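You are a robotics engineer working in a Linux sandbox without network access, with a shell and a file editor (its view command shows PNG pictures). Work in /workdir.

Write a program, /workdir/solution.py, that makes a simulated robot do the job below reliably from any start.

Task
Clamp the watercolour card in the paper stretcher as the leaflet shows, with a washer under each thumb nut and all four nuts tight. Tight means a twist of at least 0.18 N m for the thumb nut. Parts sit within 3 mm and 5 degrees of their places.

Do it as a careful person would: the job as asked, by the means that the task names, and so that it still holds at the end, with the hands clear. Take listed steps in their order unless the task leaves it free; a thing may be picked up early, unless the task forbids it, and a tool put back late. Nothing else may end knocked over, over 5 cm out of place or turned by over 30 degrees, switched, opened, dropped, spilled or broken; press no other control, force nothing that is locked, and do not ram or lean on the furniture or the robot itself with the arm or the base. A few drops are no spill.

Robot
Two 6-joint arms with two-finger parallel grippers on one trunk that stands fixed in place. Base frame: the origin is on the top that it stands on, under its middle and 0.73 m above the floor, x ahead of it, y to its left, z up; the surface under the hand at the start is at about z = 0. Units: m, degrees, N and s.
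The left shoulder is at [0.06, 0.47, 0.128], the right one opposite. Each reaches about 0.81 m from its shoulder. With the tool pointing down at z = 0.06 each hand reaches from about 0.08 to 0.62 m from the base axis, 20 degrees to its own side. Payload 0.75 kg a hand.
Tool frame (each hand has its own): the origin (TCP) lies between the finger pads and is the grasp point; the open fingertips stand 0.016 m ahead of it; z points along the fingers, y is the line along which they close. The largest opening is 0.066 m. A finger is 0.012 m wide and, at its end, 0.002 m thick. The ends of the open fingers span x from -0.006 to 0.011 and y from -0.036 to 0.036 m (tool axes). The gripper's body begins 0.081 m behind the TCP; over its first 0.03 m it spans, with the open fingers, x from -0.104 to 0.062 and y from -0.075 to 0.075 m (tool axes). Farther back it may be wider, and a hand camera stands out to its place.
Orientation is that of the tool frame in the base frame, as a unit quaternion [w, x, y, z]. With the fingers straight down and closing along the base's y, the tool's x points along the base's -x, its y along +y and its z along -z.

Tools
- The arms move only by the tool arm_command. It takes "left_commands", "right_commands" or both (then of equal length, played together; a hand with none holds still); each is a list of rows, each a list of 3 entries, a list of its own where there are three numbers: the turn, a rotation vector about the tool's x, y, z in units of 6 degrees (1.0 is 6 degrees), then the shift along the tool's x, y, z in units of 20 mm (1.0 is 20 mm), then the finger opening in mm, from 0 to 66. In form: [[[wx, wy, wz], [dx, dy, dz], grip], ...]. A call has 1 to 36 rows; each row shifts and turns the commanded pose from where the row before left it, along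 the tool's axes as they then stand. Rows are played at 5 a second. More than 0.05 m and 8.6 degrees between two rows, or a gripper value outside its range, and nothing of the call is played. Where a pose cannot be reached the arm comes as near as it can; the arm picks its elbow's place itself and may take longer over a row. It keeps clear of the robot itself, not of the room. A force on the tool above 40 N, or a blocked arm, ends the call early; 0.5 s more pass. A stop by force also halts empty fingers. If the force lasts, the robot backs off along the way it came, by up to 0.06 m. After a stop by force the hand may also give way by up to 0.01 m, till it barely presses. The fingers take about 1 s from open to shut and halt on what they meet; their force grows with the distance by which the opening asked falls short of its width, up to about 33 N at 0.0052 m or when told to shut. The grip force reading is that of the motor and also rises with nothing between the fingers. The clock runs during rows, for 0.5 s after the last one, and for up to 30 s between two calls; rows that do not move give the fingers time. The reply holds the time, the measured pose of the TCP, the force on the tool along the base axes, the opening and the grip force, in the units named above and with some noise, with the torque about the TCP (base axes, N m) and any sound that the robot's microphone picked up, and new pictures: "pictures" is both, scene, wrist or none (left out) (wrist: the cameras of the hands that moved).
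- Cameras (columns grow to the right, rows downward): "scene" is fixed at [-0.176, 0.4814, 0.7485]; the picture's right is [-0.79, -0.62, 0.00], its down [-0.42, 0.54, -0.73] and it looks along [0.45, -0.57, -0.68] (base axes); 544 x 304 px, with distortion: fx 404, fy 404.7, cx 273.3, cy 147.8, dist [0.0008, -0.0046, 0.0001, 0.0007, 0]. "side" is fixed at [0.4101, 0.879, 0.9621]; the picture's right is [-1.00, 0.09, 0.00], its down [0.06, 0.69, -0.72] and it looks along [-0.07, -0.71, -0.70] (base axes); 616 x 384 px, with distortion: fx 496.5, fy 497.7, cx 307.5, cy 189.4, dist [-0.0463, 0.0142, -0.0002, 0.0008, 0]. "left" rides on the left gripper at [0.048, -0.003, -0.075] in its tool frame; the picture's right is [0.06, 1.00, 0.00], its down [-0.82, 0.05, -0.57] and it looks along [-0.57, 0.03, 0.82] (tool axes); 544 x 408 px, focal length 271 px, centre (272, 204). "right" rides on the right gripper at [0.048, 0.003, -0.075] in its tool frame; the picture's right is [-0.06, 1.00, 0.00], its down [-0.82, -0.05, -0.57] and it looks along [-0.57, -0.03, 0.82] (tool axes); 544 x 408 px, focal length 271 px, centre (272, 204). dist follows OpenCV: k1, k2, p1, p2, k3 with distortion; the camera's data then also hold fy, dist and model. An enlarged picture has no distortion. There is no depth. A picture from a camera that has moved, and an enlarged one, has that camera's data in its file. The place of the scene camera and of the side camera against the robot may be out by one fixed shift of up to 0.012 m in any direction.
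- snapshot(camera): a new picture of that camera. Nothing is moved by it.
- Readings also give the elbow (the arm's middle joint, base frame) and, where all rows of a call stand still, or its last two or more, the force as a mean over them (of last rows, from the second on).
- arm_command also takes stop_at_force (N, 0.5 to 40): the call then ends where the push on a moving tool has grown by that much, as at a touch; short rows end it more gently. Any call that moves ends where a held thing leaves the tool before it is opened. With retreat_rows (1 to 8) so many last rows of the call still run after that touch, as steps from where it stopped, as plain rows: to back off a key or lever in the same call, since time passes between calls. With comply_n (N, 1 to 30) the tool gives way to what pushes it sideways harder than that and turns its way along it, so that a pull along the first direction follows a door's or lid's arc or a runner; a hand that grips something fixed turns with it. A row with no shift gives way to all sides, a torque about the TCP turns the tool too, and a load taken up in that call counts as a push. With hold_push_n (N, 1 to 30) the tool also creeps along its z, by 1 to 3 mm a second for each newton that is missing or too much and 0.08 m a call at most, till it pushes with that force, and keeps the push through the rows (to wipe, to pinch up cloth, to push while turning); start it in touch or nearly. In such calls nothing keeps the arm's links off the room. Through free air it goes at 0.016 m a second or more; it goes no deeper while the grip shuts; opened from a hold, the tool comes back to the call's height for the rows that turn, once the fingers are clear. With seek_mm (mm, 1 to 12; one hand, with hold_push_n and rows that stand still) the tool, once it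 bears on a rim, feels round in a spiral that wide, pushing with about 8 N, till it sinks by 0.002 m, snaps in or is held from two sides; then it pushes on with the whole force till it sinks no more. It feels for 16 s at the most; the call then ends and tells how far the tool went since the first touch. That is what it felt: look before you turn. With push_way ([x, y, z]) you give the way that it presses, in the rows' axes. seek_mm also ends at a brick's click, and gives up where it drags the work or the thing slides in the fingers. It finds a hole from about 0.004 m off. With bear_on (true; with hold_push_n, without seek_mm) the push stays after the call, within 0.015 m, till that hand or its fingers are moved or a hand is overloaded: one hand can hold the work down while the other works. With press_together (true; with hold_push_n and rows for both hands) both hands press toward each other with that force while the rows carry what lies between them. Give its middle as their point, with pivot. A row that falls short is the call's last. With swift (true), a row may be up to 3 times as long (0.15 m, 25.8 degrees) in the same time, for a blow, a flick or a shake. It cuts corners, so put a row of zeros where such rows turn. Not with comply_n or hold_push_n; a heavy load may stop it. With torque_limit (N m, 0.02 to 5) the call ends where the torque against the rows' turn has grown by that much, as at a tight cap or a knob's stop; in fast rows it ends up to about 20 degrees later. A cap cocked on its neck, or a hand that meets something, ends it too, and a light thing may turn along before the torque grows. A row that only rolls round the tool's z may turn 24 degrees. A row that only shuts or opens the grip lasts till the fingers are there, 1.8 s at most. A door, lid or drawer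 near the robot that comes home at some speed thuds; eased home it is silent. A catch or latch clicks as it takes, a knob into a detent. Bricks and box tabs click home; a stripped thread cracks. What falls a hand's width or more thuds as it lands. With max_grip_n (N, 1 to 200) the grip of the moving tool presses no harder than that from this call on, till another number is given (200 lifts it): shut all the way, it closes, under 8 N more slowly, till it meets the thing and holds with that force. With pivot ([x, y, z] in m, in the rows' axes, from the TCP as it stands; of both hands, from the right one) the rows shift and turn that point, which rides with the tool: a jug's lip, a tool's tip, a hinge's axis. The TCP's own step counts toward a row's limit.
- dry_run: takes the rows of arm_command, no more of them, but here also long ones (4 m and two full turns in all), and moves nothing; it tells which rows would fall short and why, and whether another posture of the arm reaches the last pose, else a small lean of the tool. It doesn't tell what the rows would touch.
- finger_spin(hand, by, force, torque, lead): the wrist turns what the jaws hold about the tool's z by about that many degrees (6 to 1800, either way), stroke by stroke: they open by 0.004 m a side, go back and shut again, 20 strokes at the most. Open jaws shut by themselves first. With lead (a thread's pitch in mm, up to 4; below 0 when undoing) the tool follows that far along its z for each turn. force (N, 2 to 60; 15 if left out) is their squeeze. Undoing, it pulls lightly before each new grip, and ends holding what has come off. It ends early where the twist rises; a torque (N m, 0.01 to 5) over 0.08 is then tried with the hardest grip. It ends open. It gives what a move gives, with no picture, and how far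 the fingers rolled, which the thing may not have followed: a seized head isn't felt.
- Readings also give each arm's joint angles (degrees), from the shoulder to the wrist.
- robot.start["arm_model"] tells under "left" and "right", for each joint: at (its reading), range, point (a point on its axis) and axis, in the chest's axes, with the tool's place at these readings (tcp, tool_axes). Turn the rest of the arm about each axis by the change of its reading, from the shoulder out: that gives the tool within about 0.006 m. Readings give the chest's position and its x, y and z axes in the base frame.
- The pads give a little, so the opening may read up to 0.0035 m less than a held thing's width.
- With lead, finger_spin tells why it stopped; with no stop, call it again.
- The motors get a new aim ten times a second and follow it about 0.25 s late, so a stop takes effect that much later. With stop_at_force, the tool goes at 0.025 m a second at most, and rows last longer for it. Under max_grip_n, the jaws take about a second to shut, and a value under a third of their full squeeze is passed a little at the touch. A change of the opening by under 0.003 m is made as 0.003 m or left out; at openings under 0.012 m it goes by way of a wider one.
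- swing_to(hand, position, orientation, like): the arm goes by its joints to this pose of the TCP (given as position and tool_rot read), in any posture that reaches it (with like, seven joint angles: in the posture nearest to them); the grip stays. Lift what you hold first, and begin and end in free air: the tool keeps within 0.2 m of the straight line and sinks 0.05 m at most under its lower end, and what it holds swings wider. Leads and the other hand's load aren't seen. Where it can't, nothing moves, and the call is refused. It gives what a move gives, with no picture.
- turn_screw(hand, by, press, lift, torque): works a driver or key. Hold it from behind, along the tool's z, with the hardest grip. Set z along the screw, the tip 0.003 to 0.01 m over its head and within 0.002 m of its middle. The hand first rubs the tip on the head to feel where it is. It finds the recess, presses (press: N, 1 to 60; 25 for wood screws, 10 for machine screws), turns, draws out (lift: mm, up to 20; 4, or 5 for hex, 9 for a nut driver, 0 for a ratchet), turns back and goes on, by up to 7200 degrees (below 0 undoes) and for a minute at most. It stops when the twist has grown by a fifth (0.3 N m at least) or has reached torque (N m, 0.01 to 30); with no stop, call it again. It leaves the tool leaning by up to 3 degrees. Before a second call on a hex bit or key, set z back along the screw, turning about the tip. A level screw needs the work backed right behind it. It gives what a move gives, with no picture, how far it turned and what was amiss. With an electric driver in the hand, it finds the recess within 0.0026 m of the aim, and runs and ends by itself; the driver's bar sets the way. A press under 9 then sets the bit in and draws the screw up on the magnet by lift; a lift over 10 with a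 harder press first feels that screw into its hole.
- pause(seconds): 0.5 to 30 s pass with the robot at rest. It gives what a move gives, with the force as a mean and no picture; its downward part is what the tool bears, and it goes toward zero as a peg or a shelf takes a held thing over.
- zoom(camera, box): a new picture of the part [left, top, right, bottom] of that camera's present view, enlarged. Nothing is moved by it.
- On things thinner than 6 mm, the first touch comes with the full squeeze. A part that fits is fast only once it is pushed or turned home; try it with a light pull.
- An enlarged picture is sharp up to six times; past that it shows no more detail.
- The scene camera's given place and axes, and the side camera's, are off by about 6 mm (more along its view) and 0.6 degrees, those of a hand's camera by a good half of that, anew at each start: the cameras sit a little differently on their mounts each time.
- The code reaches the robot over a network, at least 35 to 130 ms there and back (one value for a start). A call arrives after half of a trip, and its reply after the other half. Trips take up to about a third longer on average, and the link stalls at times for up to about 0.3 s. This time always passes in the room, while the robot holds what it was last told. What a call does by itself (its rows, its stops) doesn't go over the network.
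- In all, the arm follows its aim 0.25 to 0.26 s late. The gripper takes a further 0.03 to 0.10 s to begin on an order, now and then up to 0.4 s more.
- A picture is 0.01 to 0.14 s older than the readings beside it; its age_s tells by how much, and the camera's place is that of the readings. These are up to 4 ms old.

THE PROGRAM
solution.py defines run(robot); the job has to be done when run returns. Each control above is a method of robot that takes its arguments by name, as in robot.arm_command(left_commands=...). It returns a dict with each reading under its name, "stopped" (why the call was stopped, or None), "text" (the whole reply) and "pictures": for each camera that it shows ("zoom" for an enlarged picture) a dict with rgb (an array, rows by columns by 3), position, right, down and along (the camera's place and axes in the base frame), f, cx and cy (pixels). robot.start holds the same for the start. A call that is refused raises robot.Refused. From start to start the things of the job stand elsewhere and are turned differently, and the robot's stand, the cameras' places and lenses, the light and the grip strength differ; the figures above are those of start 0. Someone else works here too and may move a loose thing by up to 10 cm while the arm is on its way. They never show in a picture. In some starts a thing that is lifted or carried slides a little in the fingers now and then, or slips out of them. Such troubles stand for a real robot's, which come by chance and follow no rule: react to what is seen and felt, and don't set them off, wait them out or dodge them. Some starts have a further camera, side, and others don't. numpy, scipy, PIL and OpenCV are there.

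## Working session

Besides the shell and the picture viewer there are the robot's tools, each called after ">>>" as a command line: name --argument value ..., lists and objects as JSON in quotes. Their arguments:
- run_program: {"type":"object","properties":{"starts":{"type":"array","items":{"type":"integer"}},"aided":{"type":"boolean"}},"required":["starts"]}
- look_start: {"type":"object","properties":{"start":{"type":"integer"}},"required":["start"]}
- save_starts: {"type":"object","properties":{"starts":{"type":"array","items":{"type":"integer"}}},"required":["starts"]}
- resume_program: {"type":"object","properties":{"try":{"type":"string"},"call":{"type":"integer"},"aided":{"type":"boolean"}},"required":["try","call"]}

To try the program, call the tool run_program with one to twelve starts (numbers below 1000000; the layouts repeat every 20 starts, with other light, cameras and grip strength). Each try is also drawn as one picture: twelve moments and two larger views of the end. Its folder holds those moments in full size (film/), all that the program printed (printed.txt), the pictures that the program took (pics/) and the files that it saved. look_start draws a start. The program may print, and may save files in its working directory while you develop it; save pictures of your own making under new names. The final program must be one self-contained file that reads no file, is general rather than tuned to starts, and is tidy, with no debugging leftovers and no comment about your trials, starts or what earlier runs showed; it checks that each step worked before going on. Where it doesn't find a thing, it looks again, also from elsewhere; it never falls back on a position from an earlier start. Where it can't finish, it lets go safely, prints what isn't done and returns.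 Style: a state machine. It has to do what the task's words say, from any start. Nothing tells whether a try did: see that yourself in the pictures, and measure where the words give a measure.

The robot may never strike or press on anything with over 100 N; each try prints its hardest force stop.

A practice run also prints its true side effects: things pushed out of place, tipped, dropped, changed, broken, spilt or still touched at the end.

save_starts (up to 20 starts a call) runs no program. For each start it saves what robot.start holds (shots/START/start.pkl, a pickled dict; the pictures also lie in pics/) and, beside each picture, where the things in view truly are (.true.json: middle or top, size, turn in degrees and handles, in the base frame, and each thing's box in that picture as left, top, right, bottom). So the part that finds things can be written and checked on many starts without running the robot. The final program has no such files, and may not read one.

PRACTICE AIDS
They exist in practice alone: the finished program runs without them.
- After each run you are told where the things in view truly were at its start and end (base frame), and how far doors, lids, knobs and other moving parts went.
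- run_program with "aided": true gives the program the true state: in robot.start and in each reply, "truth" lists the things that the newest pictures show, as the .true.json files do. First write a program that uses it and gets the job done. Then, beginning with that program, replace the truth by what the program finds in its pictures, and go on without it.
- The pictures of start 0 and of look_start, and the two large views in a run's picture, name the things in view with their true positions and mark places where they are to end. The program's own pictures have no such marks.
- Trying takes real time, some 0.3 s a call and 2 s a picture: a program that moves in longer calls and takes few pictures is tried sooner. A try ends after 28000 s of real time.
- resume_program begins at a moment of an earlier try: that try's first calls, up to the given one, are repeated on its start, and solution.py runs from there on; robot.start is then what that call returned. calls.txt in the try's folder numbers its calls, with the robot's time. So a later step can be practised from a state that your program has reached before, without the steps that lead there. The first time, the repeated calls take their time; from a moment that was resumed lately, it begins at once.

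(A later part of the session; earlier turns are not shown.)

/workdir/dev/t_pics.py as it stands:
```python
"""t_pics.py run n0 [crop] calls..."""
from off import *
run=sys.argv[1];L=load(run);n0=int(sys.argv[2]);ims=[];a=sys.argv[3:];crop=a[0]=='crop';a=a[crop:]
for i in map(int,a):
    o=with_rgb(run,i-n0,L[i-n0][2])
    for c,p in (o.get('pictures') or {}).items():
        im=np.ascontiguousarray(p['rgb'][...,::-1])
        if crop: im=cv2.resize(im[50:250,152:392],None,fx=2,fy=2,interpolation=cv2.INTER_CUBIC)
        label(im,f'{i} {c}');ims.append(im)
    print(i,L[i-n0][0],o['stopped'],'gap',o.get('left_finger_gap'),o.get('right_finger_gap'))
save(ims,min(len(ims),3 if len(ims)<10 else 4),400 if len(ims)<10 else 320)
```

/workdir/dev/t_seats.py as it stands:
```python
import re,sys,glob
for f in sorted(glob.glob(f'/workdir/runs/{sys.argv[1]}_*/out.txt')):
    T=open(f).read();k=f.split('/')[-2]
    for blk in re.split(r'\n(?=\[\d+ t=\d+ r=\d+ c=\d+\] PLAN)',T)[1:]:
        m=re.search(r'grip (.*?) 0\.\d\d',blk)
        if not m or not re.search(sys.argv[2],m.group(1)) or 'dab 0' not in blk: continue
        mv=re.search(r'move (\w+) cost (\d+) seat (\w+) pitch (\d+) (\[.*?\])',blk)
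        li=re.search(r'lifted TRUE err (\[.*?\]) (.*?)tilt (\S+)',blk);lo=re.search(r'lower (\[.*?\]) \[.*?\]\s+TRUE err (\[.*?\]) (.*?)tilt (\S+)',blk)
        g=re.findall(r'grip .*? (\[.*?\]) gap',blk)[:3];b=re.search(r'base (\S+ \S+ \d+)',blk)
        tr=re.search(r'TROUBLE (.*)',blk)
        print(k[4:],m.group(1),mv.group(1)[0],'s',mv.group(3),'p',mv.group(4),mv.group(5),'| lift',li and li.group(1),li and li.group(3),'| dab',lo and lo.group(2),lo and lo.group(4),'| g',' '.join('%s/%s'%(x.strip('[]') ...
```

```bash
cd /workdir; sed -n 50,135p runs/025_start12/out.txt | cut -c1-220; python3 dev/t_seats.py 025 long | cut -c1-260
```

```text
   dragged [ 0.24 -0.22  0.13  0.85  1.56  3.82] [ 2.7  3.1 13.3]
[68 t=235 r=198 c=37] CHOOSE 
[68 t=235 r=198 c=37] VERIFY 
   base 0.94 0.80 237 [-0.   -0.    0.03  0.49  0.01  0.19]
   seated? 0.99 1.00 2 [ 0.15  0.22 -0.71  0.61  1.16  1.07]     TRUE err [-0.2  0.6  1.3] dyaw 0.2 tilt 0/0 [0.361, -0.007, 0.035] #70
[70 t=242 r=201 c=37] CHOOSE 
[70 t=242 r=201 c=37] INSPECT long bar [ 353. -199.   20.]
   inspect long bar [ 353.88 -199.12   19.89] tilt 1 0.96 [0.97 0.97]
[72 t=249 r=205 c=38] PLAN 
   move right cost 2 seat 1 pitch 0 [ 3.   0.  10.5] [272.36 -13.45  44.26]
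[72 t=249 r=205 c=38] TAKE 
   check long bar 0.95 0.95 [-0.07 -0.21  0.07 -0.3  -0.51  0.13]     TRUE err [-0.7 -0.7  0. ] dyaw 0.1 tilt 0/0 [0.36, -0.193, 0.02] #73
   check long bar 0.95 0.91 [ 0.02 -0.29  0.09 -0.4   0.1  -0.01]     TRUE err [-1.1 -0.6 -0. ] dyaw 0.1 tilt 0/0 [0.36, -0.193, 0.02] #75
   at grasp [-0.15  0.14 -0.05  0.78  0.94  0.4 ] [0.6 0.6 2. ]
   check long bar 0.91 0.76 [-0.   -0.19 -0.02  0.82 -0.09 -0.26]     TRUE err [-0.3 -0.6 -0.3] dyaw -0.0 tilt 0/0 [0.36, -0.193, 0.02] #76
   shut gap 25.2
   grip long bar 0.92 0.88 0.80 [ 0.03 -0.49 -0.01 -0.16  0.1  -0.35] gap 25.2
   lifted TRUE err [ 0.1 -0.9 -0.5] dyaw -0.2 tilt 1/0 [0.359, -0.193, 0.048] #78
[78 t=262 r=211 c=38] SEAT 
   grip long bar 0.96 0.95 0.85 [-0.13  0.8   0.15 -2.6  -0.07 -0.31] gap 25.2
   base 0.00 0.00 4 [0. 0. 0. 0. 0. 0.]
   dab 0 [0. 0. 0. 0. 0. 0.]
   over [-0.15  0.08  0.19  0.46 -1.18 -0.61] [ 0.1  0.2 -5.2]
   grip long bar 0.95 0.91 0.77 [-0.28  0.85  0.01 -2.02 -0.    0.19] gap 25.3
   lower [-0.65  0.13  0.21  0.66  1.8   2.62] [2.2 1.9 3.2]     TRUE err [ 0.8  5.4 -0.6] dyaw 0.1 tilt 1/0 [0.278, -0.011, 0.077] #87
   dab 1 [ 0.   -0.   -0.06 -0.06  0.92  0.  ]
   grip long bar 0.95 0.92 0.76 [-0.48  0.86  0.04 -2.01  0.02  0.1 ] gap 25.2
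   lower [-1.15  0.49  0.24  0.54 -0.08 -1.81] [-2.5 -5.9 -2.2]     TRUE err [ 0.7  5.4 -0.5] dyaw 0.1 tilt 1/0 [0.278, -0.012, 0.082] #88
   over [ 0.15 -0.18 -0.03 -0.12  0.26 -1.07] [1.4 2.4 0.3]
   grip long bar 0.94 0.90 0.75 [-0.18  0.3  -0.   -0.52  0.01  0.1 ] gap 25.3
   lower [ 0.14 -0.14  0.02  0.06  2.11  4.1 ] [1.6 2.4 2.5]     TRUE err [ 0.2  5.6 -1.1] dyaw -0.1 tilt 0/1 [0.278, -0.01, 0.079] #93
   dab 2 [ 0.    0.   -0.07 -0.13  0.75 -0.  ]
   grip long bar 0.95 0.93 0.75 [-0.37  0.42  0.02 -0.55  0.03  0.07] gap 25.2
   lower [-0.53  0.51 -0.01  0.8   0.1   0.13] [-0.9 -1.8 -4.4]     TRUE err [ 0.8  5.4 -0.6] dyaw -0.1 tilt 1/1 [0.278, -0.012, 0.084] #94
   over [ 0.18 -0.07 -0.08  0.64  0.63  0.61] [-1.1 -2.3 -0.8]
   grip long bar 0.94 0.90 0.73 [ 0.07  1.3  -0.03 -0.25  0.01  0.11] gap 25.3
   lower [-0.91 -0.25 -0.08  0.95  0.37  2.53] [0.2 1.2 4.8]     TRUE err [ 1.   5.7 -0.7] dyaw -0.2 tilt 1/1 [0.278, -0.012, 0.077] #102
   dab 3 [-0.   -0.   -0.27 -0.08  0.96  0.  ]
   grip long bar 0.94 0.90 0.70 [-0.18  1.07 -0.04 -0.21 -0.01  0.22] gap 25.2
   lower [-1.45  0.36  0.09 -0.48 -1.55 -2.3 ] [-2.4 -7.6 -3.5]     TRUE err [ 0.6  6.  -1. ] dyaw -0.2 tilt 1/1 [0.277, -0.014, 0.082] #103
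   over [ 0.22 -0.1   0.03  0.72  0.16  0.69] [-3.1 -5.4 -2.1]
   grip long bar 0.94 0.90 0.62 [ 0.22  1.14  0.05 -0.32  0.01 -0.06] gap 25.3
   lower [-0.68 -0.49 -0.03  0.9   0.6   3.02] [1.2 1.3 3.7]     TRUE err [ 1.   6.1 -1.2] dyaw -0.4 tilt 1/1 [0.278, -0.012, 0.078] #111
   dab 4 [ 0.    0.   -0.33 -0.54  0.85  0.  ]
   grip long bar 0.95 0.92 0.74 [ 0.04  1.05  0.02  0.36 -0.    0.02] gap 25.2
   lower [-1.47  0.11 -0.   -0.99 -2.18 -2.52] [ 0.3  0.2 -4.3]     TRUE err [ 0.6  5.3 -1.3] dyaw -0.4 tilt 1/1 [0.276, -0.014, 0.082] #112
   over [ 0.08  0.07  0.09  0.17 -0.09  1.51] [-3.6 -8.  -1.5]
   grip long bar 0.93 0.89 0.61 [ 0.14  0.94 -0.03 -0.44 -0.02  0.13] gap 25.3
   lower [-0.43 -0.29  0.15  0.36  2.12  3.02] [1.7 1.6 3.7]     TRUE err [ 1.   6.5 -1.2] dyaw -0.2 tilt 1/1 [0.277, -0.011, 0.078] #118
   dab 5 [ 0.    0.   -0.33 -0.54  0.85  0.  ]
   grip long bar 0.93 0.88 0.66 [ 0.09  0.99 -0.06 -0.49 -0.02  0.22] gap 25.2
   lower [-1.26  0.11  0.16 -0.24  0.36 -1.01] [-0.9 -1.2 -4. ]     TRUE err [ 1.4  5.8 -0.8] dyaw -0.2 tilt 1/1 [0.276, -0.012, 0.083] #119
   over [ 0.04 -0.15 -0.17  0.42  0.15 -0.79] [ 0.   0.  -3.5]
   grip long bar 0.91 0.85 0.48 [-0.17  1.1   0.03 -0.7   0.01  0.15] gap 25.3
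   lower [-0.74  0.01 -0.21  0.12  1.26  2.41] [0.9 3.7 3.9]     TRUE err [ 0.8  6.7 -0.8] dyaw -0.6 tilt 1/1 [0.277, -0.012, 0.077] #127
   dab 6 [-0.   -0.   -0.38 -0.28  1.12  0.  ]
   grip long bar 0.92 0.86 0.48 [-0.01  1.04  0.04 -0.16 -0.    0.01] gap 25.2
   lower [-1.06  0.02 -0.17 -0.62 -0.92 -0.87] [-0.1 -0.6 -5.7]     TRUE err [ 1.3  5.8 -0.6] dyaw -0.6 tilt 1/1 [0.276, -0.013, 0.083] #128
   over [-0.16 -0.04 -0.12  0.01 -0.39 -0.91] [-3.2 -6.  -2.8]
   grip long bar 0.91 0.85 0.44 [ 0.01  1.16  0.07 -0.97  0.    0.17] gap 25.3
   lower [-0.71 -0.15 -0.01  0.07  2.31  3.  ] [-0.8 -0.2  3.5]     TRUE err [ 1.   7.  -1.2] dyaw -0.5 tilt 1/1 [0.277, -0.011, 0.078] #136
   dab 7 [-0.   -0.   -0.38 -0.28  1.12  0.  ]
   grip long bar 0.91 0.85 0.43 [ 0.12  1.26  0.04 -1.34 -0.    0.27] gap 25.3
   lower [-1.48  0.    0.08 -0.57  0.62 -2.55] [-0.3 -0.5 -6.2]     TRUE err [ 1.3  7.3 -1.3] dyaw -0.4 tilt 1/1 [0.276, -0.013, 0.082] #137
   over [-0.1   0.   -0.04  0.23  0.17  0.12] [ 2.4  5.3 -2. ]
   grip long bar 0.93 0.87 0.44 [ 0.11  1.26  0.13 -0.5  -0.03  0.38] gap 25.2
   lower [-0.8  -0.13  0.02 -0.41  1.64  2.46] [2.  1.5 3.9]     TRUE err [ 0.5  8.3 -0.8] dyaw -0.4 tilt 1/1 [0.277, -0.013, 0.077] #141
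   dab 8 [-0.   -0.   -0.38 -0.28  1.12  0.  ]
   grip long bar 0.92 0.86 0.44 [ 0.33  1.41  0.11 -0.8  -0.03  0.38] gap 25.2
   lower [-1.4  -0.15 -0.04 -0.82 -0.21 -0.37] [ 0.8 -1.9 -4.5]     TRUE err [ 1.1  8.5 -1.1] dyaw -0.5 tilt 1/1 [0.276, -0.015, 0.084] #142
   over [-0.06 -0.   -0.1  -0.02 -0.06  0.77] [0.  2.  0.1]
   grip long bar 0.92 0.86 0.43 [ 0.54  1.29  0.06 -0.62 -0.06  0.36] gap 25.2
   lower [-1.01 -0.76 -0.12  0.64  1.43  2.11] [0.1 1.9 6.5]     TRUE err [ 0.5  9.1 -1.1] dyaw -0.6 tilt 1/1 [0.278, -0.014, 0.077] #148
TROUBLE the long bar does not go onto its stud
[148 t=348 r=274 c=42] RECOVER 
   grip long bar 0.91 0.85 0.50 [ 0.34  1.26  0.06  0.56 -0.09  0.06] gap 25.2
   put down TRUE err [ 0.2  8.2 -0.8] dyaw -0.0 tilt 0/1 [0.225, -0.075, 0.023] #153
[155 t=359 r=281 c=43] CHOOSE 
[155 t=359 r=281 c=43] INSPECT long bar [ 354. -260.   20.]
   inspect long bar [ 354.12 -259.46   20.28] tilt 1 0.97 [0.97 0.97]
[157 t=367 r=285 c=44] PLAN 
   move right cost 2 seat 1 pitch 0 [ 3.   0.  10.5] [272.36 -13.45  44.26]
[157 t=367 r=285 c=44] TAKE 
   check long bar 0.96 0.98 [-0.01 -0.06  0.   -0.5  -0.32  0.07]     TRUE err [-0.7 -0.8  0.4] dyaw 0.0 tilt 0/0 [0.36, -0.253, 0.02] #158
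   check long bar 0.95 0.94 [-0.05 -0.17  0.01 -0.38  0.14 -0.04]     TRUE err [-1.1 -0.7  0.3] dyaw 0.0 tilt 0/0 [0.36, -0.253, 0.02] #159
   at grasp [-0.03 -0.1  -0.2   0.84  0.64  0.31] [1.5 0.7 2.3]
start0 long bar r s 1 p 0 [66.28  0.   10.5 ] | lift [-1.4  0.4 -0.8] 0/0 | dab [ 0.2 -0.   0. ] 0/0 | g 0.47/0.25 -0.15/0.4 0.32/0.07 | base 0.00 0.00 1 | n 7 
start0 long bar r s 0 p 10 [ 3.   0.  11.3] | lift [ 0.4 -0.4 -0.2] 0/0 | dab [ 0.4 -2.1 -0. ] 0/0 | g 0.15/-0.96 -0.24/1.53 -0.21/0.9 | base 0.00 0.00 4 | n 3 
start1 long bar r s 1 p 0 [ 3.   0.  10.5] | lift [ 1.8  0.7 -0.4] 0/0 | dab [-0.4  4.1 -0.3] 1/0 | g -0.34/-1.54 0.42/-1.32 1.34/-1.66 | base 0.00 0.00 4 | n 2 
start1 long bar r s 0 p 0 [ 3.  0. 17.] | lift [ 2.6  0.8 -1.5] 34/33 | dab [-0.7  0.1 -1. ] 0/1 | g 0./-0.2 -0.38/2.18 0.08/-0.97 | base 0.00 0.00 4 | n 2 
start11 long bar r s 1 p 0 [ 3.   0.  10.5] | lift [ 1.2 -0.7 -0.7] 0/0 | dab [ 0.5 -0.4  0. ] 0/0 | g -0.19/-0.12 -0.07/0.57 0.04/0.11 | base 0.00 0.00 4 | n 2 
start12 long bar r s 1 p 0 [ 3.   0.  10.5] | lift [ 0.1 -0.9 -0.5] 1/0 | dab [ 0.8  5.4 -0.6] 1/0 | g -0.49/-0.16 0.8/-2.6 0.85/-2.02 | base 0.00 0.00 4 | n 9 s not go onto its stud
start12 long bar r s 1 p 0 [ 3.   0.  10.5] | lift [-0.4 -0.8 -0.2] 1/0 | dab [ 0.9  6.4 -0.6] 1/1 | g -0.04/-0.82 0.75/-2.91 1.27/-2.23 | base 0.00 0.00 4 | n 9 s not go onto its stud
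start12 long bar r s 1 p 0 [ 3.   0.  10.5] | lift [0.6 1.3 0.5] 1/1 | dab [ 0.5  6.5 -0.7] 1/1 | g 0.07/-1.6 0.13/-3.34 1.01/-1.71 | base 0.00 0.00 5 | n 9 s not go onto its stud
start12 long bar r s 1 p 0 [ 3.   0.  10.5] | lift [-0.4 -0.9 -1. ] 1/0 | dab [ 0.5  5.  -0.4] 0/1 | g -0.82/-1.29 0.94/-2.8 0.36/-1.84 | base 0.00 0.00 4 | n 9 s not go onto its stud
start12 long bar r s 1 p 10 [ 3.   0.  11.3] | lift [-0.   3.9 -0.7] 1/1 | dab [ 0.9  9.4 -0.9] 1/1 | g 0.16/-3.29 0.31/-2.31 0.58/-2.54 | base 0.10 0.00 29 | n 9 s not go onto its stud
start12 long bar r s 1 p 0 [ 3.   0.  10.5] | lift [-0.5 -1.4 -0.3] 1/1 | dab [ 0.9  5.6 -0.9] 1/0 | g -0.54/-1.43 0.96/-3.17 0.82/-1.42 | base 0.00 0.00 4 | n 9 s not go onto its stud
start12 long bar r s 1 p 10 [ 3.   0.  11.3] | lift [ 0.3  4.4 -0.8] 1/0 | dab [ 1.   7.9 -0.8] 1/0 | g 0.35/-4.25 0.15/-2.07 1.21/-1.43 | base 0.00 0.00 4 | n 9 s not go onto its stud
start12 long bar r s 1 p 0 [ 3.   0.  10.5] | lift [ 0.3 -1.4 -0. ] 1/1 | dab [ 0.9  5.9 -0.6] 1/0 | g -0.38/-1.46 0.81/-2.93 0.96/-1.83 | base 0.00 0.00 4 | n 9 s not go onto its stud
start12 long bar r s 1 p 10 [ 3.   0.  11.3] | lift [ 0.5  4.4 -0.5] 1/0 | dab [ 1.1  9.9 -1.4] 1/1 | g -0.08/-4.41 0.2/-5.88 1.04/0.51 | base 0.00 0.00 3 | n 9 s not go onto its stud
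start12 long bar r s 1 p 0 [ 3.   0.  10.5] | lift [ 0.2 -1.  -1. ] 1/0 | dab [ 1.   4.2 -1. ] 0/1 | g -0.22/-0.81 0.95/-3.02 0.39/-0.79 | base 0.00 0.00 5 | n 9 s not go onto its stud
start12 long bar r s 1 p 0 [ 3.   0.  10.5] | lift [-0.3  2.  -0.3] 1/1 | dab [ 0.9  6.  -0.9] 1/1 | g -0.06/-2.45 0.43/-1.77 1.12/-2.31 | base 0.00 0.00 4 | n 9 s not go onto its stud
start12 long bar r s 1 p 0 [-18.09   0.    10.5 ] | lift [-0.7 -1.3 -0.5] 1/0 | dab [ 1.3  7.1 -0.8] 1/0 | g -0.39/-1.06 1.04/-4.64 1.17/-2.17 | base 0.84 0.00 6 | n 9 s not go onto its stud
start12 long bar r s 1 p 0 [ 3.   0.  10.5] | lift [0.1 2.1 0.2] 1/0 | dab [ 0.7  4.7 -0.8] 0/1 | g 0.17/-3.08 0.01/-1.76 0.62/-1.2 | base 0.17 0.00 32 | n 9 s not go onto its stud
start12 long bar r s 1 p 0 [-18.09   0.    10.5 ] | lift [-1.4 -0.4 -1. ] 1/0 | dab [ 0.9  6.1 -0.9] 1/0 | g -1.13/-2.04 1.01/-4.41 1.26/-2.37 | base 1.00 -0.00 6 | n 9 s not go onto its stud
start12 long bar r s 1 p 0 [ 3.  0. 17.] | lift [0.6 1.8 0.5] 1/0 | dab [ 0.4  3.  -0.7] 0/1 | g -0.01/-1.39 0.02/-1.92 0.96/0.22 | base 0.36 0.00 32 | n 9 s not go onto its stud
start12 long bar r s 1 p 0 [ 3.   0.  10.5] | lift [ 0.2 -0.4 -0.9] 1/0 | dab [ 0.7  5.7 -1. ] 0/1 | g -0.59/-1.29 0.97/-3.5 0.59/-1.45 | base 0.00 0.00 4 | n 9 s not go onto its stud
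start12 long bar r s 1 p 10 [ 3.    0.   14.85] | lift [-0.1  2.4  0.2] 1/0 | dab [ 0.8  7.3 -0.5] 0/1 | g 0.4/-1.38 0.22/-2.85 0.71/-2.02 | base 0.28 0.00 28 | n 9 s not go onto its stud
start12 long bar r s 1 p 20 [ 3.    0.   11.97] | lift [ 1.9 -1.5 -0.4] 0/0 | dab [ 0.8  8.8 -1.1] 1/0 | g -0.08/-1.29 0.47/-3.42 1.05/-1.84 | base 0.00 0.00 2 | n 9 s not go onto its stud
start13 long bar r s 1 p 0 [ 3.   0.  10.5] | lift [ 1.6  0.7 -0.1] 0/0 | dab [-1.3  0.1  0.2] 0/0 | g 0.25/0.2 -0.29/0.97 -0.07/0.21 | base 0.00 0.00 4 | n 1 
start13 long bar r s 0 p 10 [ 3.   0.  11.3] | lift [ 1.5  0.8 -0.6] 0/0 | dab [-0.9  4.  -0.1] 0/0 | g -0.3/-1.2 -0.36/0.5 0./-3.19 | base 0.00 0.00 3 | n 3 
start15 long bar r s 1 p 0 [ 3.   0.  10.5] | lift [ 0.9  0.7 -0.8] 0/0 | dab [-1.3  4.  -0.5] 1/0 | g -0.71/-1.48 0.9/-2.03 0.78/-1.05 | base 1.00 0.00 6 | n 9 s not go onto its stud
start15 long bar r s 1 p 0 [ 3.   0.  10.5] | lift [0.4 0.2 0.5] 13/13 | dab [-0.9  3.  -0.1] 1/0 | g -0.29/-2.29 0.51/-2.22 0.97/-0.74 | base 0.96 0.00 6 | n 9 s not go onto its stud
start15 long bar r s 1 p 0 [ 3.   0.  10.5] | lift [-1.5 -0.2  0.2] 1/1 | dab [-0.4  2.1 -0.2] 1/1 | g 0.48/-1.65 0.07/-2.44 0.74/-0.03 | base 0.00 0.00 5 | n 9 s not go onto its stud
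start15 long bar r s 1 p 0 [ 3.   0.  10.5] | lift [ 0.2  0.7 -0.8] 0/0 | dab [-0.7  3.1  0. ] 1/1 | g -0.23/-0.78 0.99/-2.86 0.82/0.91 | base 0.00 0.00 5 | n 9 s not go onto its stud
start15 long bar r s 1 p 0 [ 3.   0.  10.5] | lift [-0.4  1.8 -0.1] 1/1 | dab [-0.8  2.7 -0.4] 1/1 | g 0.43/-2.39 -0.04/-1.04 0.63/-0.28 | base 0.17 0.00 32 | n 9 s not go onto its stud
start15 long bar r s 1 p 0 [ 3.   0.  10.5] | lift [ 0.5  0.6 -0.5] 0/0 | dab [-1.4  1.7 -0.2] 0/1 | g -0./-1.19 0.71/-1.16 0.11/0.26 | base 0.00 0.00 5 | n 1 
start15 long bar r s 0 p 0 [ 3.  0. 14.] | lift [-1.1  0.1  0.9] 1/1 | dab [-1.  -0.8 -0.2] 0/0 | g 0.21/-0.43 -0.3/0.35 -0.1/-0.02 | base 0.00 0.00 3 | n 1 
start4 long bar r s 1 p 0 [ 3.   0.  10.5] | lift [ 0.8  2.2 -0.8] 1/0 | dab [ 0.4  3.7 -0. ] 0/0 | g 0.02/-2.1 0.44/-1.32 0.63/0.04 | base 0.00 0.00 5 | n 9 s not go onto its stud
start4 long bar r s 1 p 0 [ 3.   0.  10.5] | lift [-0.1 -0.3  0.1] 0/0 | dab [ 0.8  4.2 -0. ] 1/1 | g -0.31/-0.03 0.88/-2.12 0.91/-0.08 | base 0.00 0.00 5 | n 9 s not go onto its stud
start4 long bar r s 1 p 0 [ 3.   0.  10.5] | lift [ 0.7 -0.2 -0.7] 0/0 | dab [ 1.  5. -0.] 1/0 | g -0.47/-1.87 0.74/-1.57 1.03/-0.98 | base 0.00 0.00 5 | n 9 s not go onto its stud
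start4 long bar r s 1 p 0 [24.09  0.   10.5 ] | lift [ 0.8 -1.1 -0.3] 0/0 | dab [1.3 2.  0.4] 0/1 | g -0.37/-1.15 0.37/-0.15 0.07/-0.28 | base 0.00 0.00 4 | n 1 
start9 long bar r s 1 p 0 [ 3.   0.  10.5] | lift [-1.2 -0.3  0.1] 0/0 | dab [ 0.4 -0.9  0.3] 0/0 | g -0.42/-0.7 -0.17/1.04 0.09/0.13 | base 0.00 0.00 4 | n 7 
start9 long bar r s 0 p 0 [ 3.   0.  10.5] | lift [-1.  -0.5  0.6] 0/0 | dab [ 0.1 -1.6  0.1] 0/1 | g -0.1/0.22 -0.11/1.01 -0./-0.05 | base 0.00 0.00 3 | n 9 s not go onto its stud
start9 long bar r s 0 p 0 [ 3.   0.  10.5] | lift [-1.4 -0.5 -0.2] 0/0 | dab [ 0.8 -1.6 -0.1] 0/0 | g -0.84/0.8 0.15/0.62 0.06/-0.24 | base 0.00 0.00 3 | n 4 /workdir/dev/t_seats.py:11: SyntaxWarning: invalid escape sequence '\d'
  print(k[4:],m.group(1),mv.group(1)[0],'s',mv.group(3),'p',mv.group(4),mv.group(5),'| lift',li and li.group(1),li and li.group(3),'| dab',lo and lo.group(2),lo and lo.group(4),'| g',' '.join('%s/%s'%(x.strip('[]').split()[1],x.strip('[]').split()[3]) for x in g),'| base',b.group(1),'| n',len(re.findall('dab \d',blk)),tr.group(1)[-22:] if tr else '')
```

```bash
cd /workdir/dev; cat viz.py rd.py mont.py; python3 t_pics.py 025_start12 0 76 78 79 86 87 88
```

```text
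import cv2,numpy as np,S
def canvas(view,scale=1,gamma=1.0):
    im=np.clip(view.image[...,::-1],0,255)
    im=(255*(im/255)**gamma).astype(np.uint8)
    if scale!=1: im=cv2.resize(im,None,fx=scale,fy=scale,interpolation=cv2.INTER_CUBIC)
    return np.ascontiguousarray(im)
def draw(im,view,shape,T,col=(0,255,255),scale=1,r=0):
    pts=shape.edges(S.apply(S.inverse(T),view.camera[:3,3]))[0]
    dots(im,view,S.apply(T,pts),col,scale,r)
def dots(im,view,P,col=(0,255,255),scale=1,r=0):
    for u in view.project(np.atleast_2d(P)):
        if np.abs(u).max()<3000:
            u=(u+0.5)*scale-0.5
            cv2.circle(im,(int(round(u[0])),int(round(u[1]))),r,col,-1)
def label(im,t,y=14):
    cv2.putText(im,t,(3,y),0,0.45,(0,0,0),3);cv2.putText(im,t,(3,y),0,0.45,(255,255,255),1)
import pickle,os,glob
def folder(run):
    p=f'/workdir/runs/{run}'
    return p if os.path.isdir(p) else sorted(glob.glob(p+'*'))[0]
def load(run):
    out=[]
    with open(folder(run)+'/log.pkl','rb') as f:
        while True:
            try: out.append(pickle.load(f))
            except (EOFError,pickle.UnpicklingError): break
    return out
def extra(o):
    return [l for l in o['text'].split('\n') if not (l.startswith(('left_','right_','chest','time_s')))]
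import sys,cv2,numpy as np
def mont(ims,cols,out,w=None):
    ims=[cv2.imread(i) if isinstance(i,str) else i for i in ims]
    if w: ims=[cv2.resize(i,(w,int(i.shape[0]*w/i.shape[1])),interpolation=cv2.INTER_AREA if w<i.shape[1] else cv2.INTER_CUBIC) for i in ims]
    H=max(i.shape[0] for i in ims);W=max(i.shape[1] for i in ims)
    rows=(len(ims)+cols-1)//cols
    M=np.zeros((rows*H,cols*W,3),np.uint8)
    for k,i in enumerate(ims):
        M[k//cols*H:k//cols*H+i.shape[0],k%cols*W:k%cols*W+i.shape[1]]=i
    cv2.imwrite(out,M)
if __name__=='__main__':
    mont(sys.argv[4:],int(sys.argv[2]),sys.argv[1],int(sys.argv[3]) or None)
76 arm_command None gap 0.0659 0.0379
78 arm_command None gap 0.0659 0.0252
79 arm_command None gap 0.0659 0.0252
86 arm_command None gap 0.0659 0.0252
87 arm_command None gap 0.0659 0.0253
88 arm_command None gap 0.0659 0.0252
```

View /workdir/dev/m.png

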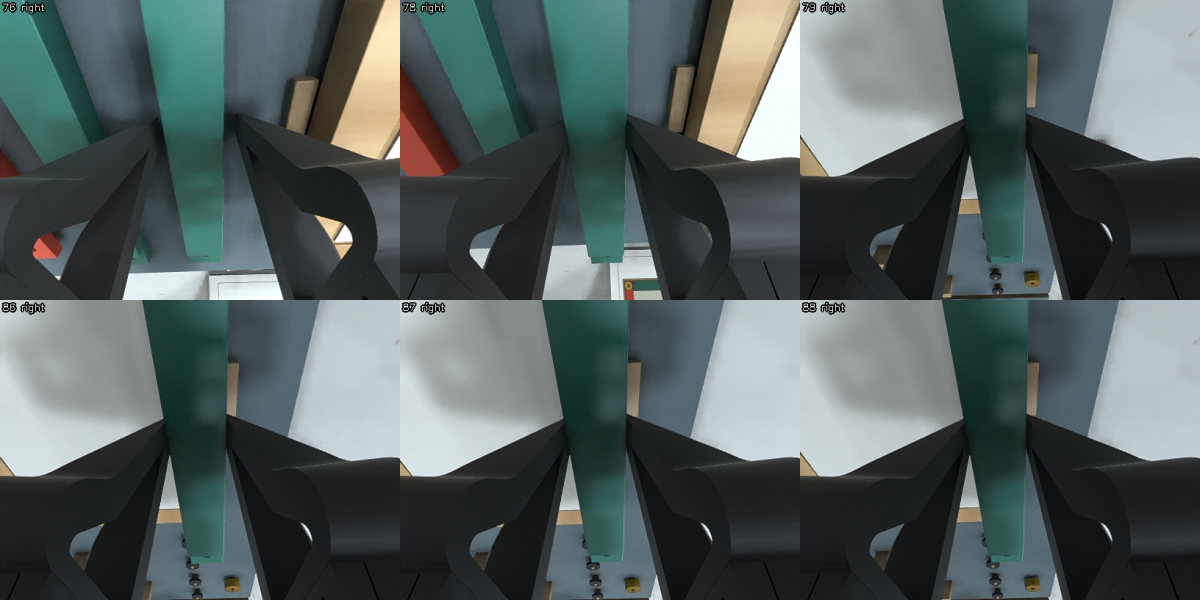

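```bash
cd /workdir; python3 dev/t_seats.py 025 short 2>/dev/null| cut -c1-260; sed -n 352,412p runs/025_start9/out.txt | cut -c1-200
```

```text
start0 short bar r s 1 p 0 [ 3.   0.  10.5] | lift [ 0.  -0.8 -0.5] 0/0 | dab [-0.5 -0.7 -0.2] 0/0 | g 0.15/-1.11 -0.09/-0.1 -0.01/0.35 | base 0.00 0.00 3 | n 3 
start0 short bar r s 0 p 20 [ 3.    0.   11.97] | lift [-0.2 -1.1 -1.3] 13/12 | dab [ 1.2 -0.3  0.5] 1/0 | g 0.02/-0.97 -0.06/0.34 0.1/0.15 | base 0.00 0.00 3 | n 3 
start1 short bar r s 1 p 0 [ 3.   0.  10.5] | lift [1.6 0.2 0.3] 0/0 | dab [ 0.2  0.8 -0.1] 0/0 | g 0.05/-1.12 -0.03/-0. -0.12/0.23 | base 0.00 0.00 5 | n 1 
start1 short bar r s 0 p 10 [ 3.   0.  11.3] | lift [1.2 0.2 0.4] 0/0 | dab [1.4 0.5 0. ] 0/0 | g 0.08/-1.89 0.13/-0.8 0.16/0.01 | base 0.63 0.00 6 | n 3 
start13 short bar r s 1 p 0 [ 3.   0.  10.5] | lift [ 1.8  1.1 -0.5] 1/0 | dab [ 0.5  0.4 -0.7] 0/0 | g 0.27/-1.17 -0.25/-0.08 0.06/0.27 | base 0.00 0.00 4 | n 1 s not all the way down
start13 short bar r s 1 p 0 [ 3.   0.  10.5] | lift [1.  1.1 0.1] 4/4 | dab [1.3 1.1 0. ] 0/0 | g -0.3/-2.09 0.06/0. 0.04/-0.02 | base 0.00 0.00 5 | n 3 s not all the way down
start13 short bar r s 1 p 0 [ 3.   0.  10.5] | lift [ 1.1  0.4 -0.6] 3/4 | dab [ 0.4  0.6 -0.3] 0/0 | g 0.23/-1.05 -0./0.11 0.07/0.25 | base 0.00 0.00 4 | n 1 
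start13 short bar r s 0 p 20 [ 3.    0.   11.97] | lift [ 2.   0.3 -1.9] 0/0 | dab [-0.9 -0.8 -0. ] 1/0 | g 0.17/-0.23 0.01/0.16 -0.05/0.18 | base 0.75 0.00 7 | n 8 
start15 short bar r s 1 p 0 [ 3.   0.  10.5] | lift [-1.3  0.4 -0.5] 1/0 | dab [-0.6  0.5 -0.3] 0/0 | g -0.86/-0.45 0.49/-0.45 -0.06/-0.06 | base 0.00 0.00 4 | n 5 
start15 short bar r s 0 p 20 [ 3.    0.   11.97] | lift [ 0.1  0.7 -0.7] 0/0 | dab [-0.5 -0.8  0.1] 1/1 | g -0.28/-0.57 0.28/0.14 -0.18/-0.06 | base 0.59 0.00 7 | n 4 
start9 short bar r s 1 p 0 [ 3.   0.  10.5] | lift [-2.  -1.5 -0.2] 0/0 | dab [-1.4 -1.1  0.1] 0/0 | g -0.04/-0.21 -0.24/0.37 -0.2/0.02 | base 0.63 0.00 6 | n 1 
start9 short bar r s 0 p 10 [ 3.   0.  11.3] | lift [-2.  -0.1  0.7] 7/7 | dab [ 0.3 -0.3 -0.2] 0/0 | g -0./0.22 -0.05/0.29 -0.03/0.13 | base 0.00 0.00 3 | n 9 s not go onto its stud
start9 short bar r s 0 p 10 [ 3.   0.  11.3] | lift [-1.2 -1.3  0. ] 0/1 | dab [ 0.9  0.6 -0.1] 0/1 | g -0.43/-0. 0.18/-0.25 0.02/-0.13 | base 0.00 0.00 5 | n 2 s not all the way down
start9 short bar l s 0 p 0 [ 3.   0.  10.5] | lift [-0.  -0.   0.6] 3/3 | dab [ 0.4  0.5 -0.4] 0/0 | g 0.55/-1.07 0.04/-0.04 0.03/-0.01 | base 0.00 0.00 3 | n 1 s not all the way down
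start9 short bar l s 0 p 10 [ 3.   0.  11.3] | lift [0.7 0.5 0.6] 4/3 | dab [ 0.9 -0.   0.3] 1/1 | g 0.37/-0.5 0.04/-0.18 0./0.03 | base 0.00 0.00 3 | n 1 s not all the way down
start9 short bar l s 0 p 10 [ 3.   0.  11.3] | lift [0.5 0.4 0.2] 3/3 | dab [1.  0.6 0.4] 1/1 | g 0.67/-0.73 0.03/-0.17 0.44/-0.06 | base 0.00 0.00 3 | n 2 s not all the way down
start9 short bar l s 0 p 10 [18.07  0.    8.64] | lift [0.5 0.7 0. ] 4/3 | dab [ 1.1  0.1 -0.5] 0/0 | g 0.12/-1.19 0.08/-0.17 -0.13/0.2 | base 0.00 0.00 1 | n 1 
[352 t=665 r=525 c=71] RECOVER 
   grip short bar 0.99 1.00 1.00 [ 0.26  0.01  0.02 -0.2   0.02  0.17] gap 25.2
   put down TRUE err [-0.8 -1.2  0.3] dyaw 0.0 tilt 0/0 [0.406, -0.286, 0.021] #356
[358 t=677 r=533 c=72] CHOOSE 
[358 t=677 r=533 c=72] INSPECT short bar [ 393. -287.   21.]
   inspect short bar [ 393.41 -285.42   20.47] tilt 1 0.98 [0.98 0.98]
[360 t=684 r=538 c=73] PLAN 
   move right cost 9 seat 0 pitch 10 [ 3.   0.  11.3] [351.02   6.78  43.99]
[360 t=684 r=539 c=73] TAKE 
   check short bar 0.97 0.99 [ 0.03 -0.63 -0.   -0.35 -1.01 -0.02]     TRUE err [-1.2 -0.9  0.5] dyaw 0.1 tilt 1/0 [0.406, -0.286, 0.02] #361
   check short bar 0.98 1.00 [ 0.01 -0.44 -0.01 -0.2  -0.02 -0.21]     TRUE err [-1.4 -0.9  0.2] dyaw 0.1 tilt 0/0 [0.406, -0.286, 0.02] #362
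   at grasp [-0.18  0.13  0.    0.19  0.75  0.92] [ 1.4 -0.1  2.3]
   check short bar 0.97 1.00 [ 0.03 -0.39 -0.03  0.41  0.13 -0.02]     TRUE err [-1.  -0.8  0.2] dyaw 0.0 tilt 0/0 [0.406, -0.286, 0.02] #363
   shut gap 25.2
   grip short bar 0.99 1.00 1.00 [-0.03 -0.43  0.   -0.    0.06 -0.86] gap 25.2
   lifted TRUE err [-1.2 -1.3  0. ] dyaw -0.2 tilt 0/1 [0.404, -0.285, 0.048] #365
[365 t=695 r=545 c=73] SEAT 
   grip short bar 0.99 1.00 1.00 [ 0.15  0.18  0.09 -0.25 -0.02  2.59] gap 25.2
   base 0.00 0.00 5 [-0.   -0.   -0.17  0.98 -0.01 -0.  ]
   dab 0 [0. 0. 0. 0. 0. 0.]
   over [-0.04 -0.08  0.21 -0.23  0.27  0.2 ] [ 0.2 -0.9 -4.3]
   grip short bar 0.99 1.00 1.00 [-0.22  0.02 -0.04 -0.13  0.02  0.07] gap 25.2
   lower [ 0.05 -0.24  0.17  0.17  1.74  4.46] [ 0.3 -1.5  0.7]     TRUE err [ 0.9  0.6 -0.1] dyaw 0.1 tilt 0/1 [0.359, 0.007, 0.07] #375
   dab 1 [-0.   -0.   -0.01 -0.05 -0.36 -0.  ]
   grip short bar 0.98 0.99 0.94 [-0.07  0.03 -0.03 -0.11  0.    0.  ] gap 25.2
   lower [-0.09  0.04  0.27 -0.5   1.63 -0.83] [ 0.3  1.2 -4.4]     TRUE err [1.2 0.1 0.2] dyaw 0.2 tilt 0/0 [0.358, 0.007, 0.074] #376
   over [ 0.17  0.02 -0.02 -0.31  0.21  1.  ] [0.7 1.7 0.9]
   grip short bar 0.99 1.00 1.00 [ 0.16 -0.07  0.04  0.07 -0.02  0.05] gap 25.2
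   lower [ 0.21 -0.11 -0.13  1.81 -0.74  1.54] [1.4 1.8 1.7]     TRUE err [1.5 0.8 0. ] dyaw -0.2 tilt 0/1 [0.36, 0.004, 0.067] #380
   grip short bar 0.99 1.00 1.00 [ 0.01 -0.08 -0.    0.07 -0.01  0.09] gap 25.2
   lower [ 0.3  -0.18 -0.29  1.87 -0.14  0.68] [2.1 2.6 1.6]     TRUE err [1.6 0.4 0.2] dyaw -0.3 tilt 0/1 [0.36, 0.005, 0.063] #381
   grip short bar 0.94 0.92 0.75 [ 0.05 -0.18  0.02  0.22 -0.01  0.2 ] gap 25.2
   lower [ 0.37 -0.08 -0.41  1.33 -1.43  1.21] [1.7 1.  1.2]     TRUE err [2.1 0.6 0.2] dyaw -0.5 tilt 0/1 [0.359, 0.005, 0.056] #382
   grip short bar 0.93 0.88 0.60 [ 0.14 -1.15 -0.24 -0.2  -0.05  0.42] gap 25.2
   lower [ 0.73  0.8   0.07  0.74 -0.67  7.22] [0.1 0.2 8. ]     TRUE err [ 1.5  0.3 -0.8] dyaw 0.0 tilt 1/0 [0.359, 0.006, 0.052] #383
   grip short bar 0.94 0.90 0.75 [ 0.36 -1.21 -0.19 -0.01 -0.07  0.26] gap 25.2
   lower [ 0.44  1.12 -0.15  2.74 -1.73  0.17] [1.  0.7 1.1]     TRUE err [ 1.5 -0.2 -0.8] dyaw -0.2 tilt 1/1 [0.359, 0.006, 0.056] #384
   grip short bar 0.93 0.90 0.65 [ 0.15 -3.05 -0.41 -0.47 -0.12 -0.54] gap 25.2
   lower [ 0.51  2.67  0.19  2.66 -1.42  4.96] [2.6 4.  6.5]     TRUE err [ 1.4  0.1 -0. ] dyaw 0.2 tilt 3/3 [0.359, 0.006, 0.049] #385
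   grip short bar 0.96 0.96 0.86 [ 0.09 -3.57 -0.34 -0.29 -0.04  0.04] gap 25.2
   lower [ 0.13  3.32  0.09 -1.09 -1.37  0.74] [-4.9 -9.6 -2.6]     TRUE err [ 1.6  0.1 -0.3] dyaw 0.0 tilt 3/3 [0.359, 0.006, 0.056] #386
   grip short bar 0.93 0.89 0.62 [-0.01 -2.64 -0.36  0.04 -0.12 -0.99] gap 25.2
   lower [-0.11  2.52  0.34 -0.94 -1.43  5.59] [-2.8 -5.4  4.7]     TRUE err [1.8 0.1 0.6] dyaw 0.3 tilt 3/3 [0.359, 0.006, 0.049] #387
   grip short bar 0.95 0.94 0.76 [-0.03 -3.29 -0.24 -0.33 -0.02 -0.01] gap 25.2
   lower [-0.36  3.46  0.15  0.76 -2.91 -0.61] [ -5.  -10.9  -2.3]     TRUE err [ 1.5  0.1 -0.6] dyaw 0.1 tilt 3/3 [0.359, 0.006, 0.055] #388
   grip short bar 0.93 0.89 0.62 [ 0.03 -2.54 -0.35 -0.26 -0.1  -0.85] gap 25.2
   lower [-0.4   2.52  0.19  1.63 -2.52  5.32] [1.8 1.9 8.9]     TRUE err [1.4 0.5 0.3] dyaw 0.1 tilt 3/3 [0.36, 0.006, 0.049] #389
   grip short bar 0.95 0.92 0.76 [ 0.33 -3.21 -0.17 -0.06 -0.08 -0.11] gap 25.2
   lower [-0.17  3.23 -0.26  4.25 -3.07 -4.  ] [ 7.1 10.  -2.2]     TRUE err [ 1.5  0.5 -0. ] dyaw -0.3 tilt 3/3 [0.359, 0.005, 0.051] #390
   grip short bar 0.93 0.90 0.66 [ 0.11 -2.74 -0.39 -0.4  -0.12 -0.74] gap 25.2
   lower [ 0.09  2.55  0.1   3.89 -2.01  5.12] [5.4 4.3 1.2]     TRUE err [1.1 0.5 0.1] dyaw 0.1 tilt 3/3 [0.359, 0.006, 0.049] #391
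   grip short bar 0.94 0.93 0.78 [ 0.24 -3.36 -0.26 -0.35 -0.04  0.  ] gap 25.2
   lower [-0.17  3.6   0.05 -1.56 -2.11 -1.99] [ -8.6 -12.2  -0.9]     TRUE err [ 1.7  0.4 -0. ] dyaw -0.0 tilt 4/3 [0.36, 0.006, 0.053] #392
   grip short bar 0.92 0.89 0.60 [ 0.09 -2.55 -0.35 -0.29 -0.1  -0.81] gap 25.2
   lower [-0.36  2.83  0.17 -1.8  -2.16  5.75] [-2.3 -1.6  7.2]     TRUE err [1.4 0.3 0.7] dyaw 0.1 tilt 3/3 [0.36, 0.006, 0.049] #393
[395 t=740 r=584 c=76] VERIFY 
   base 0.75 0.56 440 [ 0.   -0.    0.02  0.53 -1.33 -0.12]
   seated? 0.92 0.81 2 [-0.54  3.16  0.01  0.25  1.62  5.65]     TRUE err [0.5 0.2 0.5] dyaw -0.0 tilt 3/3 [0.36, 0.006, 0.049] #399
TROUBLE the short bar is not all the way down
[399 t=758 r=591 c=77] RECOVER 
[399 t=758 r=591 c=77] RELOCATE 
```

```bash
cd /workdir/dev; grep -n "seated\|   base\|TROUBLE\|move " ../runs/025_start9/out.txt | sed -n 1,60p | cut -c1-190; python3 t_pics.py 025_start9 0 383 393 396 397 398 399
```

```text
35:   move right cost 26 seat 0 pitch 90 [-27.   0. 105.] [ 350.08 -107.09   35.  ]
53:   base 0.96 0.91 232 [ 0.   -0.   -0.07 -0.4  -0.19 -0.05]
54:   seated? 0.99 0.97 2 [ 0.15  0.28 -0.85  0.07 -0.65  0.55]     TRUE err [-0.3  0.2  0.5] dyaw 0.1 tilt 0/0 [0.36, -0.109, 0.035] #59
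59:   move right cost 2 seat 1 pitch 0 [ 3.   0.  10.5] [ 267.68 -106.33   43.95]
70:   base 0.00 0.00 4 [0. 0. 0. 0. 0. 0.]
116:   base 0.91 0.74 211 [-0.    0.    0.11  0.14  0.51 -0.04]
117:   seated? 0.93 0.84 2 [ 0.06 -1.22 -0.15  0.84  0.7  -0.47]     TRUE err [-0.4 -0.  -0.5] dyaw -0.1 tilt 1/0 [0.279, -0.107, 0.044] #127
122:   move right cost 3 seat 0 pitch 0 [ 3.   0.  10.5] [ 431.81 -107.56   43.92]
132:TROUBLE the right arm was stopped on its way
139:   move right cost 2 seat 0 pitch 0 [ 3.   0.  10.5] [ 431.81 -107.56   43.92]
150:   base 0.00 0.00 3 [0. 0. 0. 0. 0. 0.]
203:TROUBLE the long bar does not go onto its stud
211:   move right cost 3 seat 0 pitch 0 [ 3.   0.  10.5] [ 431.81 -107.56   43.92]
222:   base 0.00 0.00 3 [0. 0. 0. 0. 0. 0.]
250:   base 0.90 0.82 272 [ 0.   -0.   -0.32  0.84 -0.    0.01]
251:   seated? 0.93 0.89 2 [ 0.11 -0.35  0.48  0.28  0.75 -0.06]     TRUE err [-0.2 -0.3 -0.1] dyaw 0.2 tilt 0/0 [0.443, -0.107, 0.044] #257
256:   move right cost 2 seat 1 pitch 0 [ 3.   0.  10.5] [ 348.93 -219.75   43.93]
267:   base 0.63 0.00 6 [ 0.    0.    0.01  0.05 -0.   -0.  ]
279:   base 0.81 0.79 231 [-0.   -0.    0.22 -0.94  0.55  0.06]
280:   seated? 0.94 0.89 2 [-0.64  0.09 -0.15  0.54 -1.06  0.14]     TRUE err [-0.9  0.8  0.1] dyaw -0.2 tilt 1/0 [0.361, -0.222, 0.044] #277
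285:   move right cost 11 seat 0 pitch 10 [ 3.   0.  11.3] [351.02   6.78  43.99]
296:   base 0.00 0.00 3 [0. 0. 0. 0. 0. 0.]
351:TROUBLE the short bar does not go onto its stud
359:   move right cost 9 seat 0 pitch 10 [ 3.   0.  11.3] [351.02   6.78  43.99]
370:   base 0.00 0.00 5 [-0.   -0.   -0.17  0.98 -0.01 -0.  ]
408:   base 0.75 0.56 440 [ 0.   -0.    0.02  0.53 -1.33 -0.12]
409:   seated? 0.92 0.81 2 [-0.54  3.16  0.01  0.25  1.62  5.65]     TRUE err [0.5 0.2 0.5] dyaw -0.0 tilt 3/3 [0.36, 0.006, 0.049] #399
410:TROUBLE the short bar is not all the way down
418:   move left cost 12 seat 0 pitch 0 [ 3.   0.  10.5] [351.96   6.45  43.67]
429:   base 0.00 0.00 3 [0. 0. 0. 0. 0. 0.]
461:   base 0.70 0.51 534 [ 0.   -0.    0.5  -1.12  0.43 -0.04]
462:   seated? 0.91 0.67 2 [ 0.47  2.68 -0.11 -0.88  1.99  5.76]     TRUE err [-0.3  0.9  0.4] dyaw 0.3 tilt 3/3 [0.358, 0.007, 0.049] #434
463:TROUBLE the short bar is not all the way down
471:   move left cost 10 seat 0 pitch 10 [ 3.   0.  11.3] [350.59   7.34  43.6 ]
482:   base 0.00 0.00 3 [0. 0. 0. 0. 0. 0.]
514:   base 0.69 0.54 544 [-0.   -0.    0.1  -0.63  0.05 -0.03]
515:   seated? 0.91 0.69 2 [-1.21  3.01 -0.16 -1.18  0.34  3.87]     TRUE err [-0.7 -0.2 -1.6] dyaw 0.3 tilt 3/3 [0.358, 0.007, 0.049] #468
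516:TROUBLE the short bar is not all the way down
524:   move left cost 10 seat 0 pitch 10 [ 3.   0.  11.3] [350.44   7.46  43.63]
535:   base 0.00 0.00 3 [0. 0. 0. 0. 0. 0.]
573:   base 0.74 0.52 455 [ 0.   -0.   -0.04 -0.47 -0.8  -0.09]
574:   seated? 0.88 0.52 2 [-0.19  3.05 -0.08 -0.89  1.73  6.34]     TRUE err [-0.1  0.5  0.9] dyaw 0.2 tilt 3/3 [0.358, 0.007, 0.049] #515
575:TROUBLE the short bar is not all the way down
583:   move left cost 13 seat 0 pitch 10 [18.07  0.    8.64] [350.44   7.66  43.67]
594:   base 0.00 0.00 1 [0. 0. 0. 0. 0. 0.]
610:   base 0.66 0.48 272 [ 0.   -0.    0.28 -0.18  0.19  0.09]
611:   seated? 0.93 0.75 2 [-0.67 -0.19 -0.12 -0.21 -1.07 -0.03]     TRUE err [-0.8 -0.1 -0.3] dyaw 0.4 tilt 1/0 [0.359, 0.006, 0.044] #542
616:   move left cost 1 seat 1 pitch 0 [ 3.   0.  12.8] [267.71   7.96  56.74]
627:   base 0.72 0.67 177 [ 0.   -0.   -0.31 -0.16 -1.03  0.05]
637:   base 0.74 0.57 444 [0.   0.   0.05 0.39 0.33 0.07]
638:   seated? 0.82 0.72 2 [ 0.68  2.4  -0.   -1.03  0.52  0.7 ]     TRUE err [0.1 0.4 0.6]  tilt 2/0 [0.276, 0.006, 0.054] #564
643:   move left cost 14 seat 3 pitch 16 [ 3.   0.  14.1] [432.43   6.67  56.91]
654:   base 0.72 0.60 119 [ 0.   -0.    0.07  0.48 -1.    0.01]
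682:   base 0.72 0.50 759 [ 0.01 -0.    0.09 -1.18  0.63 -0.06]
683:   seated? 0.85 0.80 2 [ 1.18 -0.86  0.   -0.01  1.07  1.06]     TRUE err [0.1 0.5 0.9]  tilt 1/0 [0.44, 0.007, 0.054] #605
688:   move left cost 33 seat None pitch 0 [ 3.   0.  12.8] [274.58  54.02  15.35]
703:   move right cost 9 seat 2 pitch 8 [ 3.    0.   13.47] [ 430.73 -219.47   56.78]
714:   base 0.58 0.46 118 [ 0.    0.    0.    0.31 -1.31 -0.01]
724:   base 0.71 0.64 239 [ 0.    0.    0.   -0.55  0.44 -0.19]
725:   seated? 0.92 0.90 2 [-0.62 -0.38 -0.   -0.5   0.12 -0.46]     TRUE err [-0.9 -1.3 -0.9]  tilt 1/0 [0.442, -0.219, 0.054] #645
383 arm_command None gap 0.066 0.0252
393 arm_command None gap 0.066 0.0252
396 arm_command None gap 0.066 0.0382
397 arm_command None gap 0.066 0.0382
398 arm_command None gap 0.066 0.0382
399 arm_command None gap 0.066 0.0382
```

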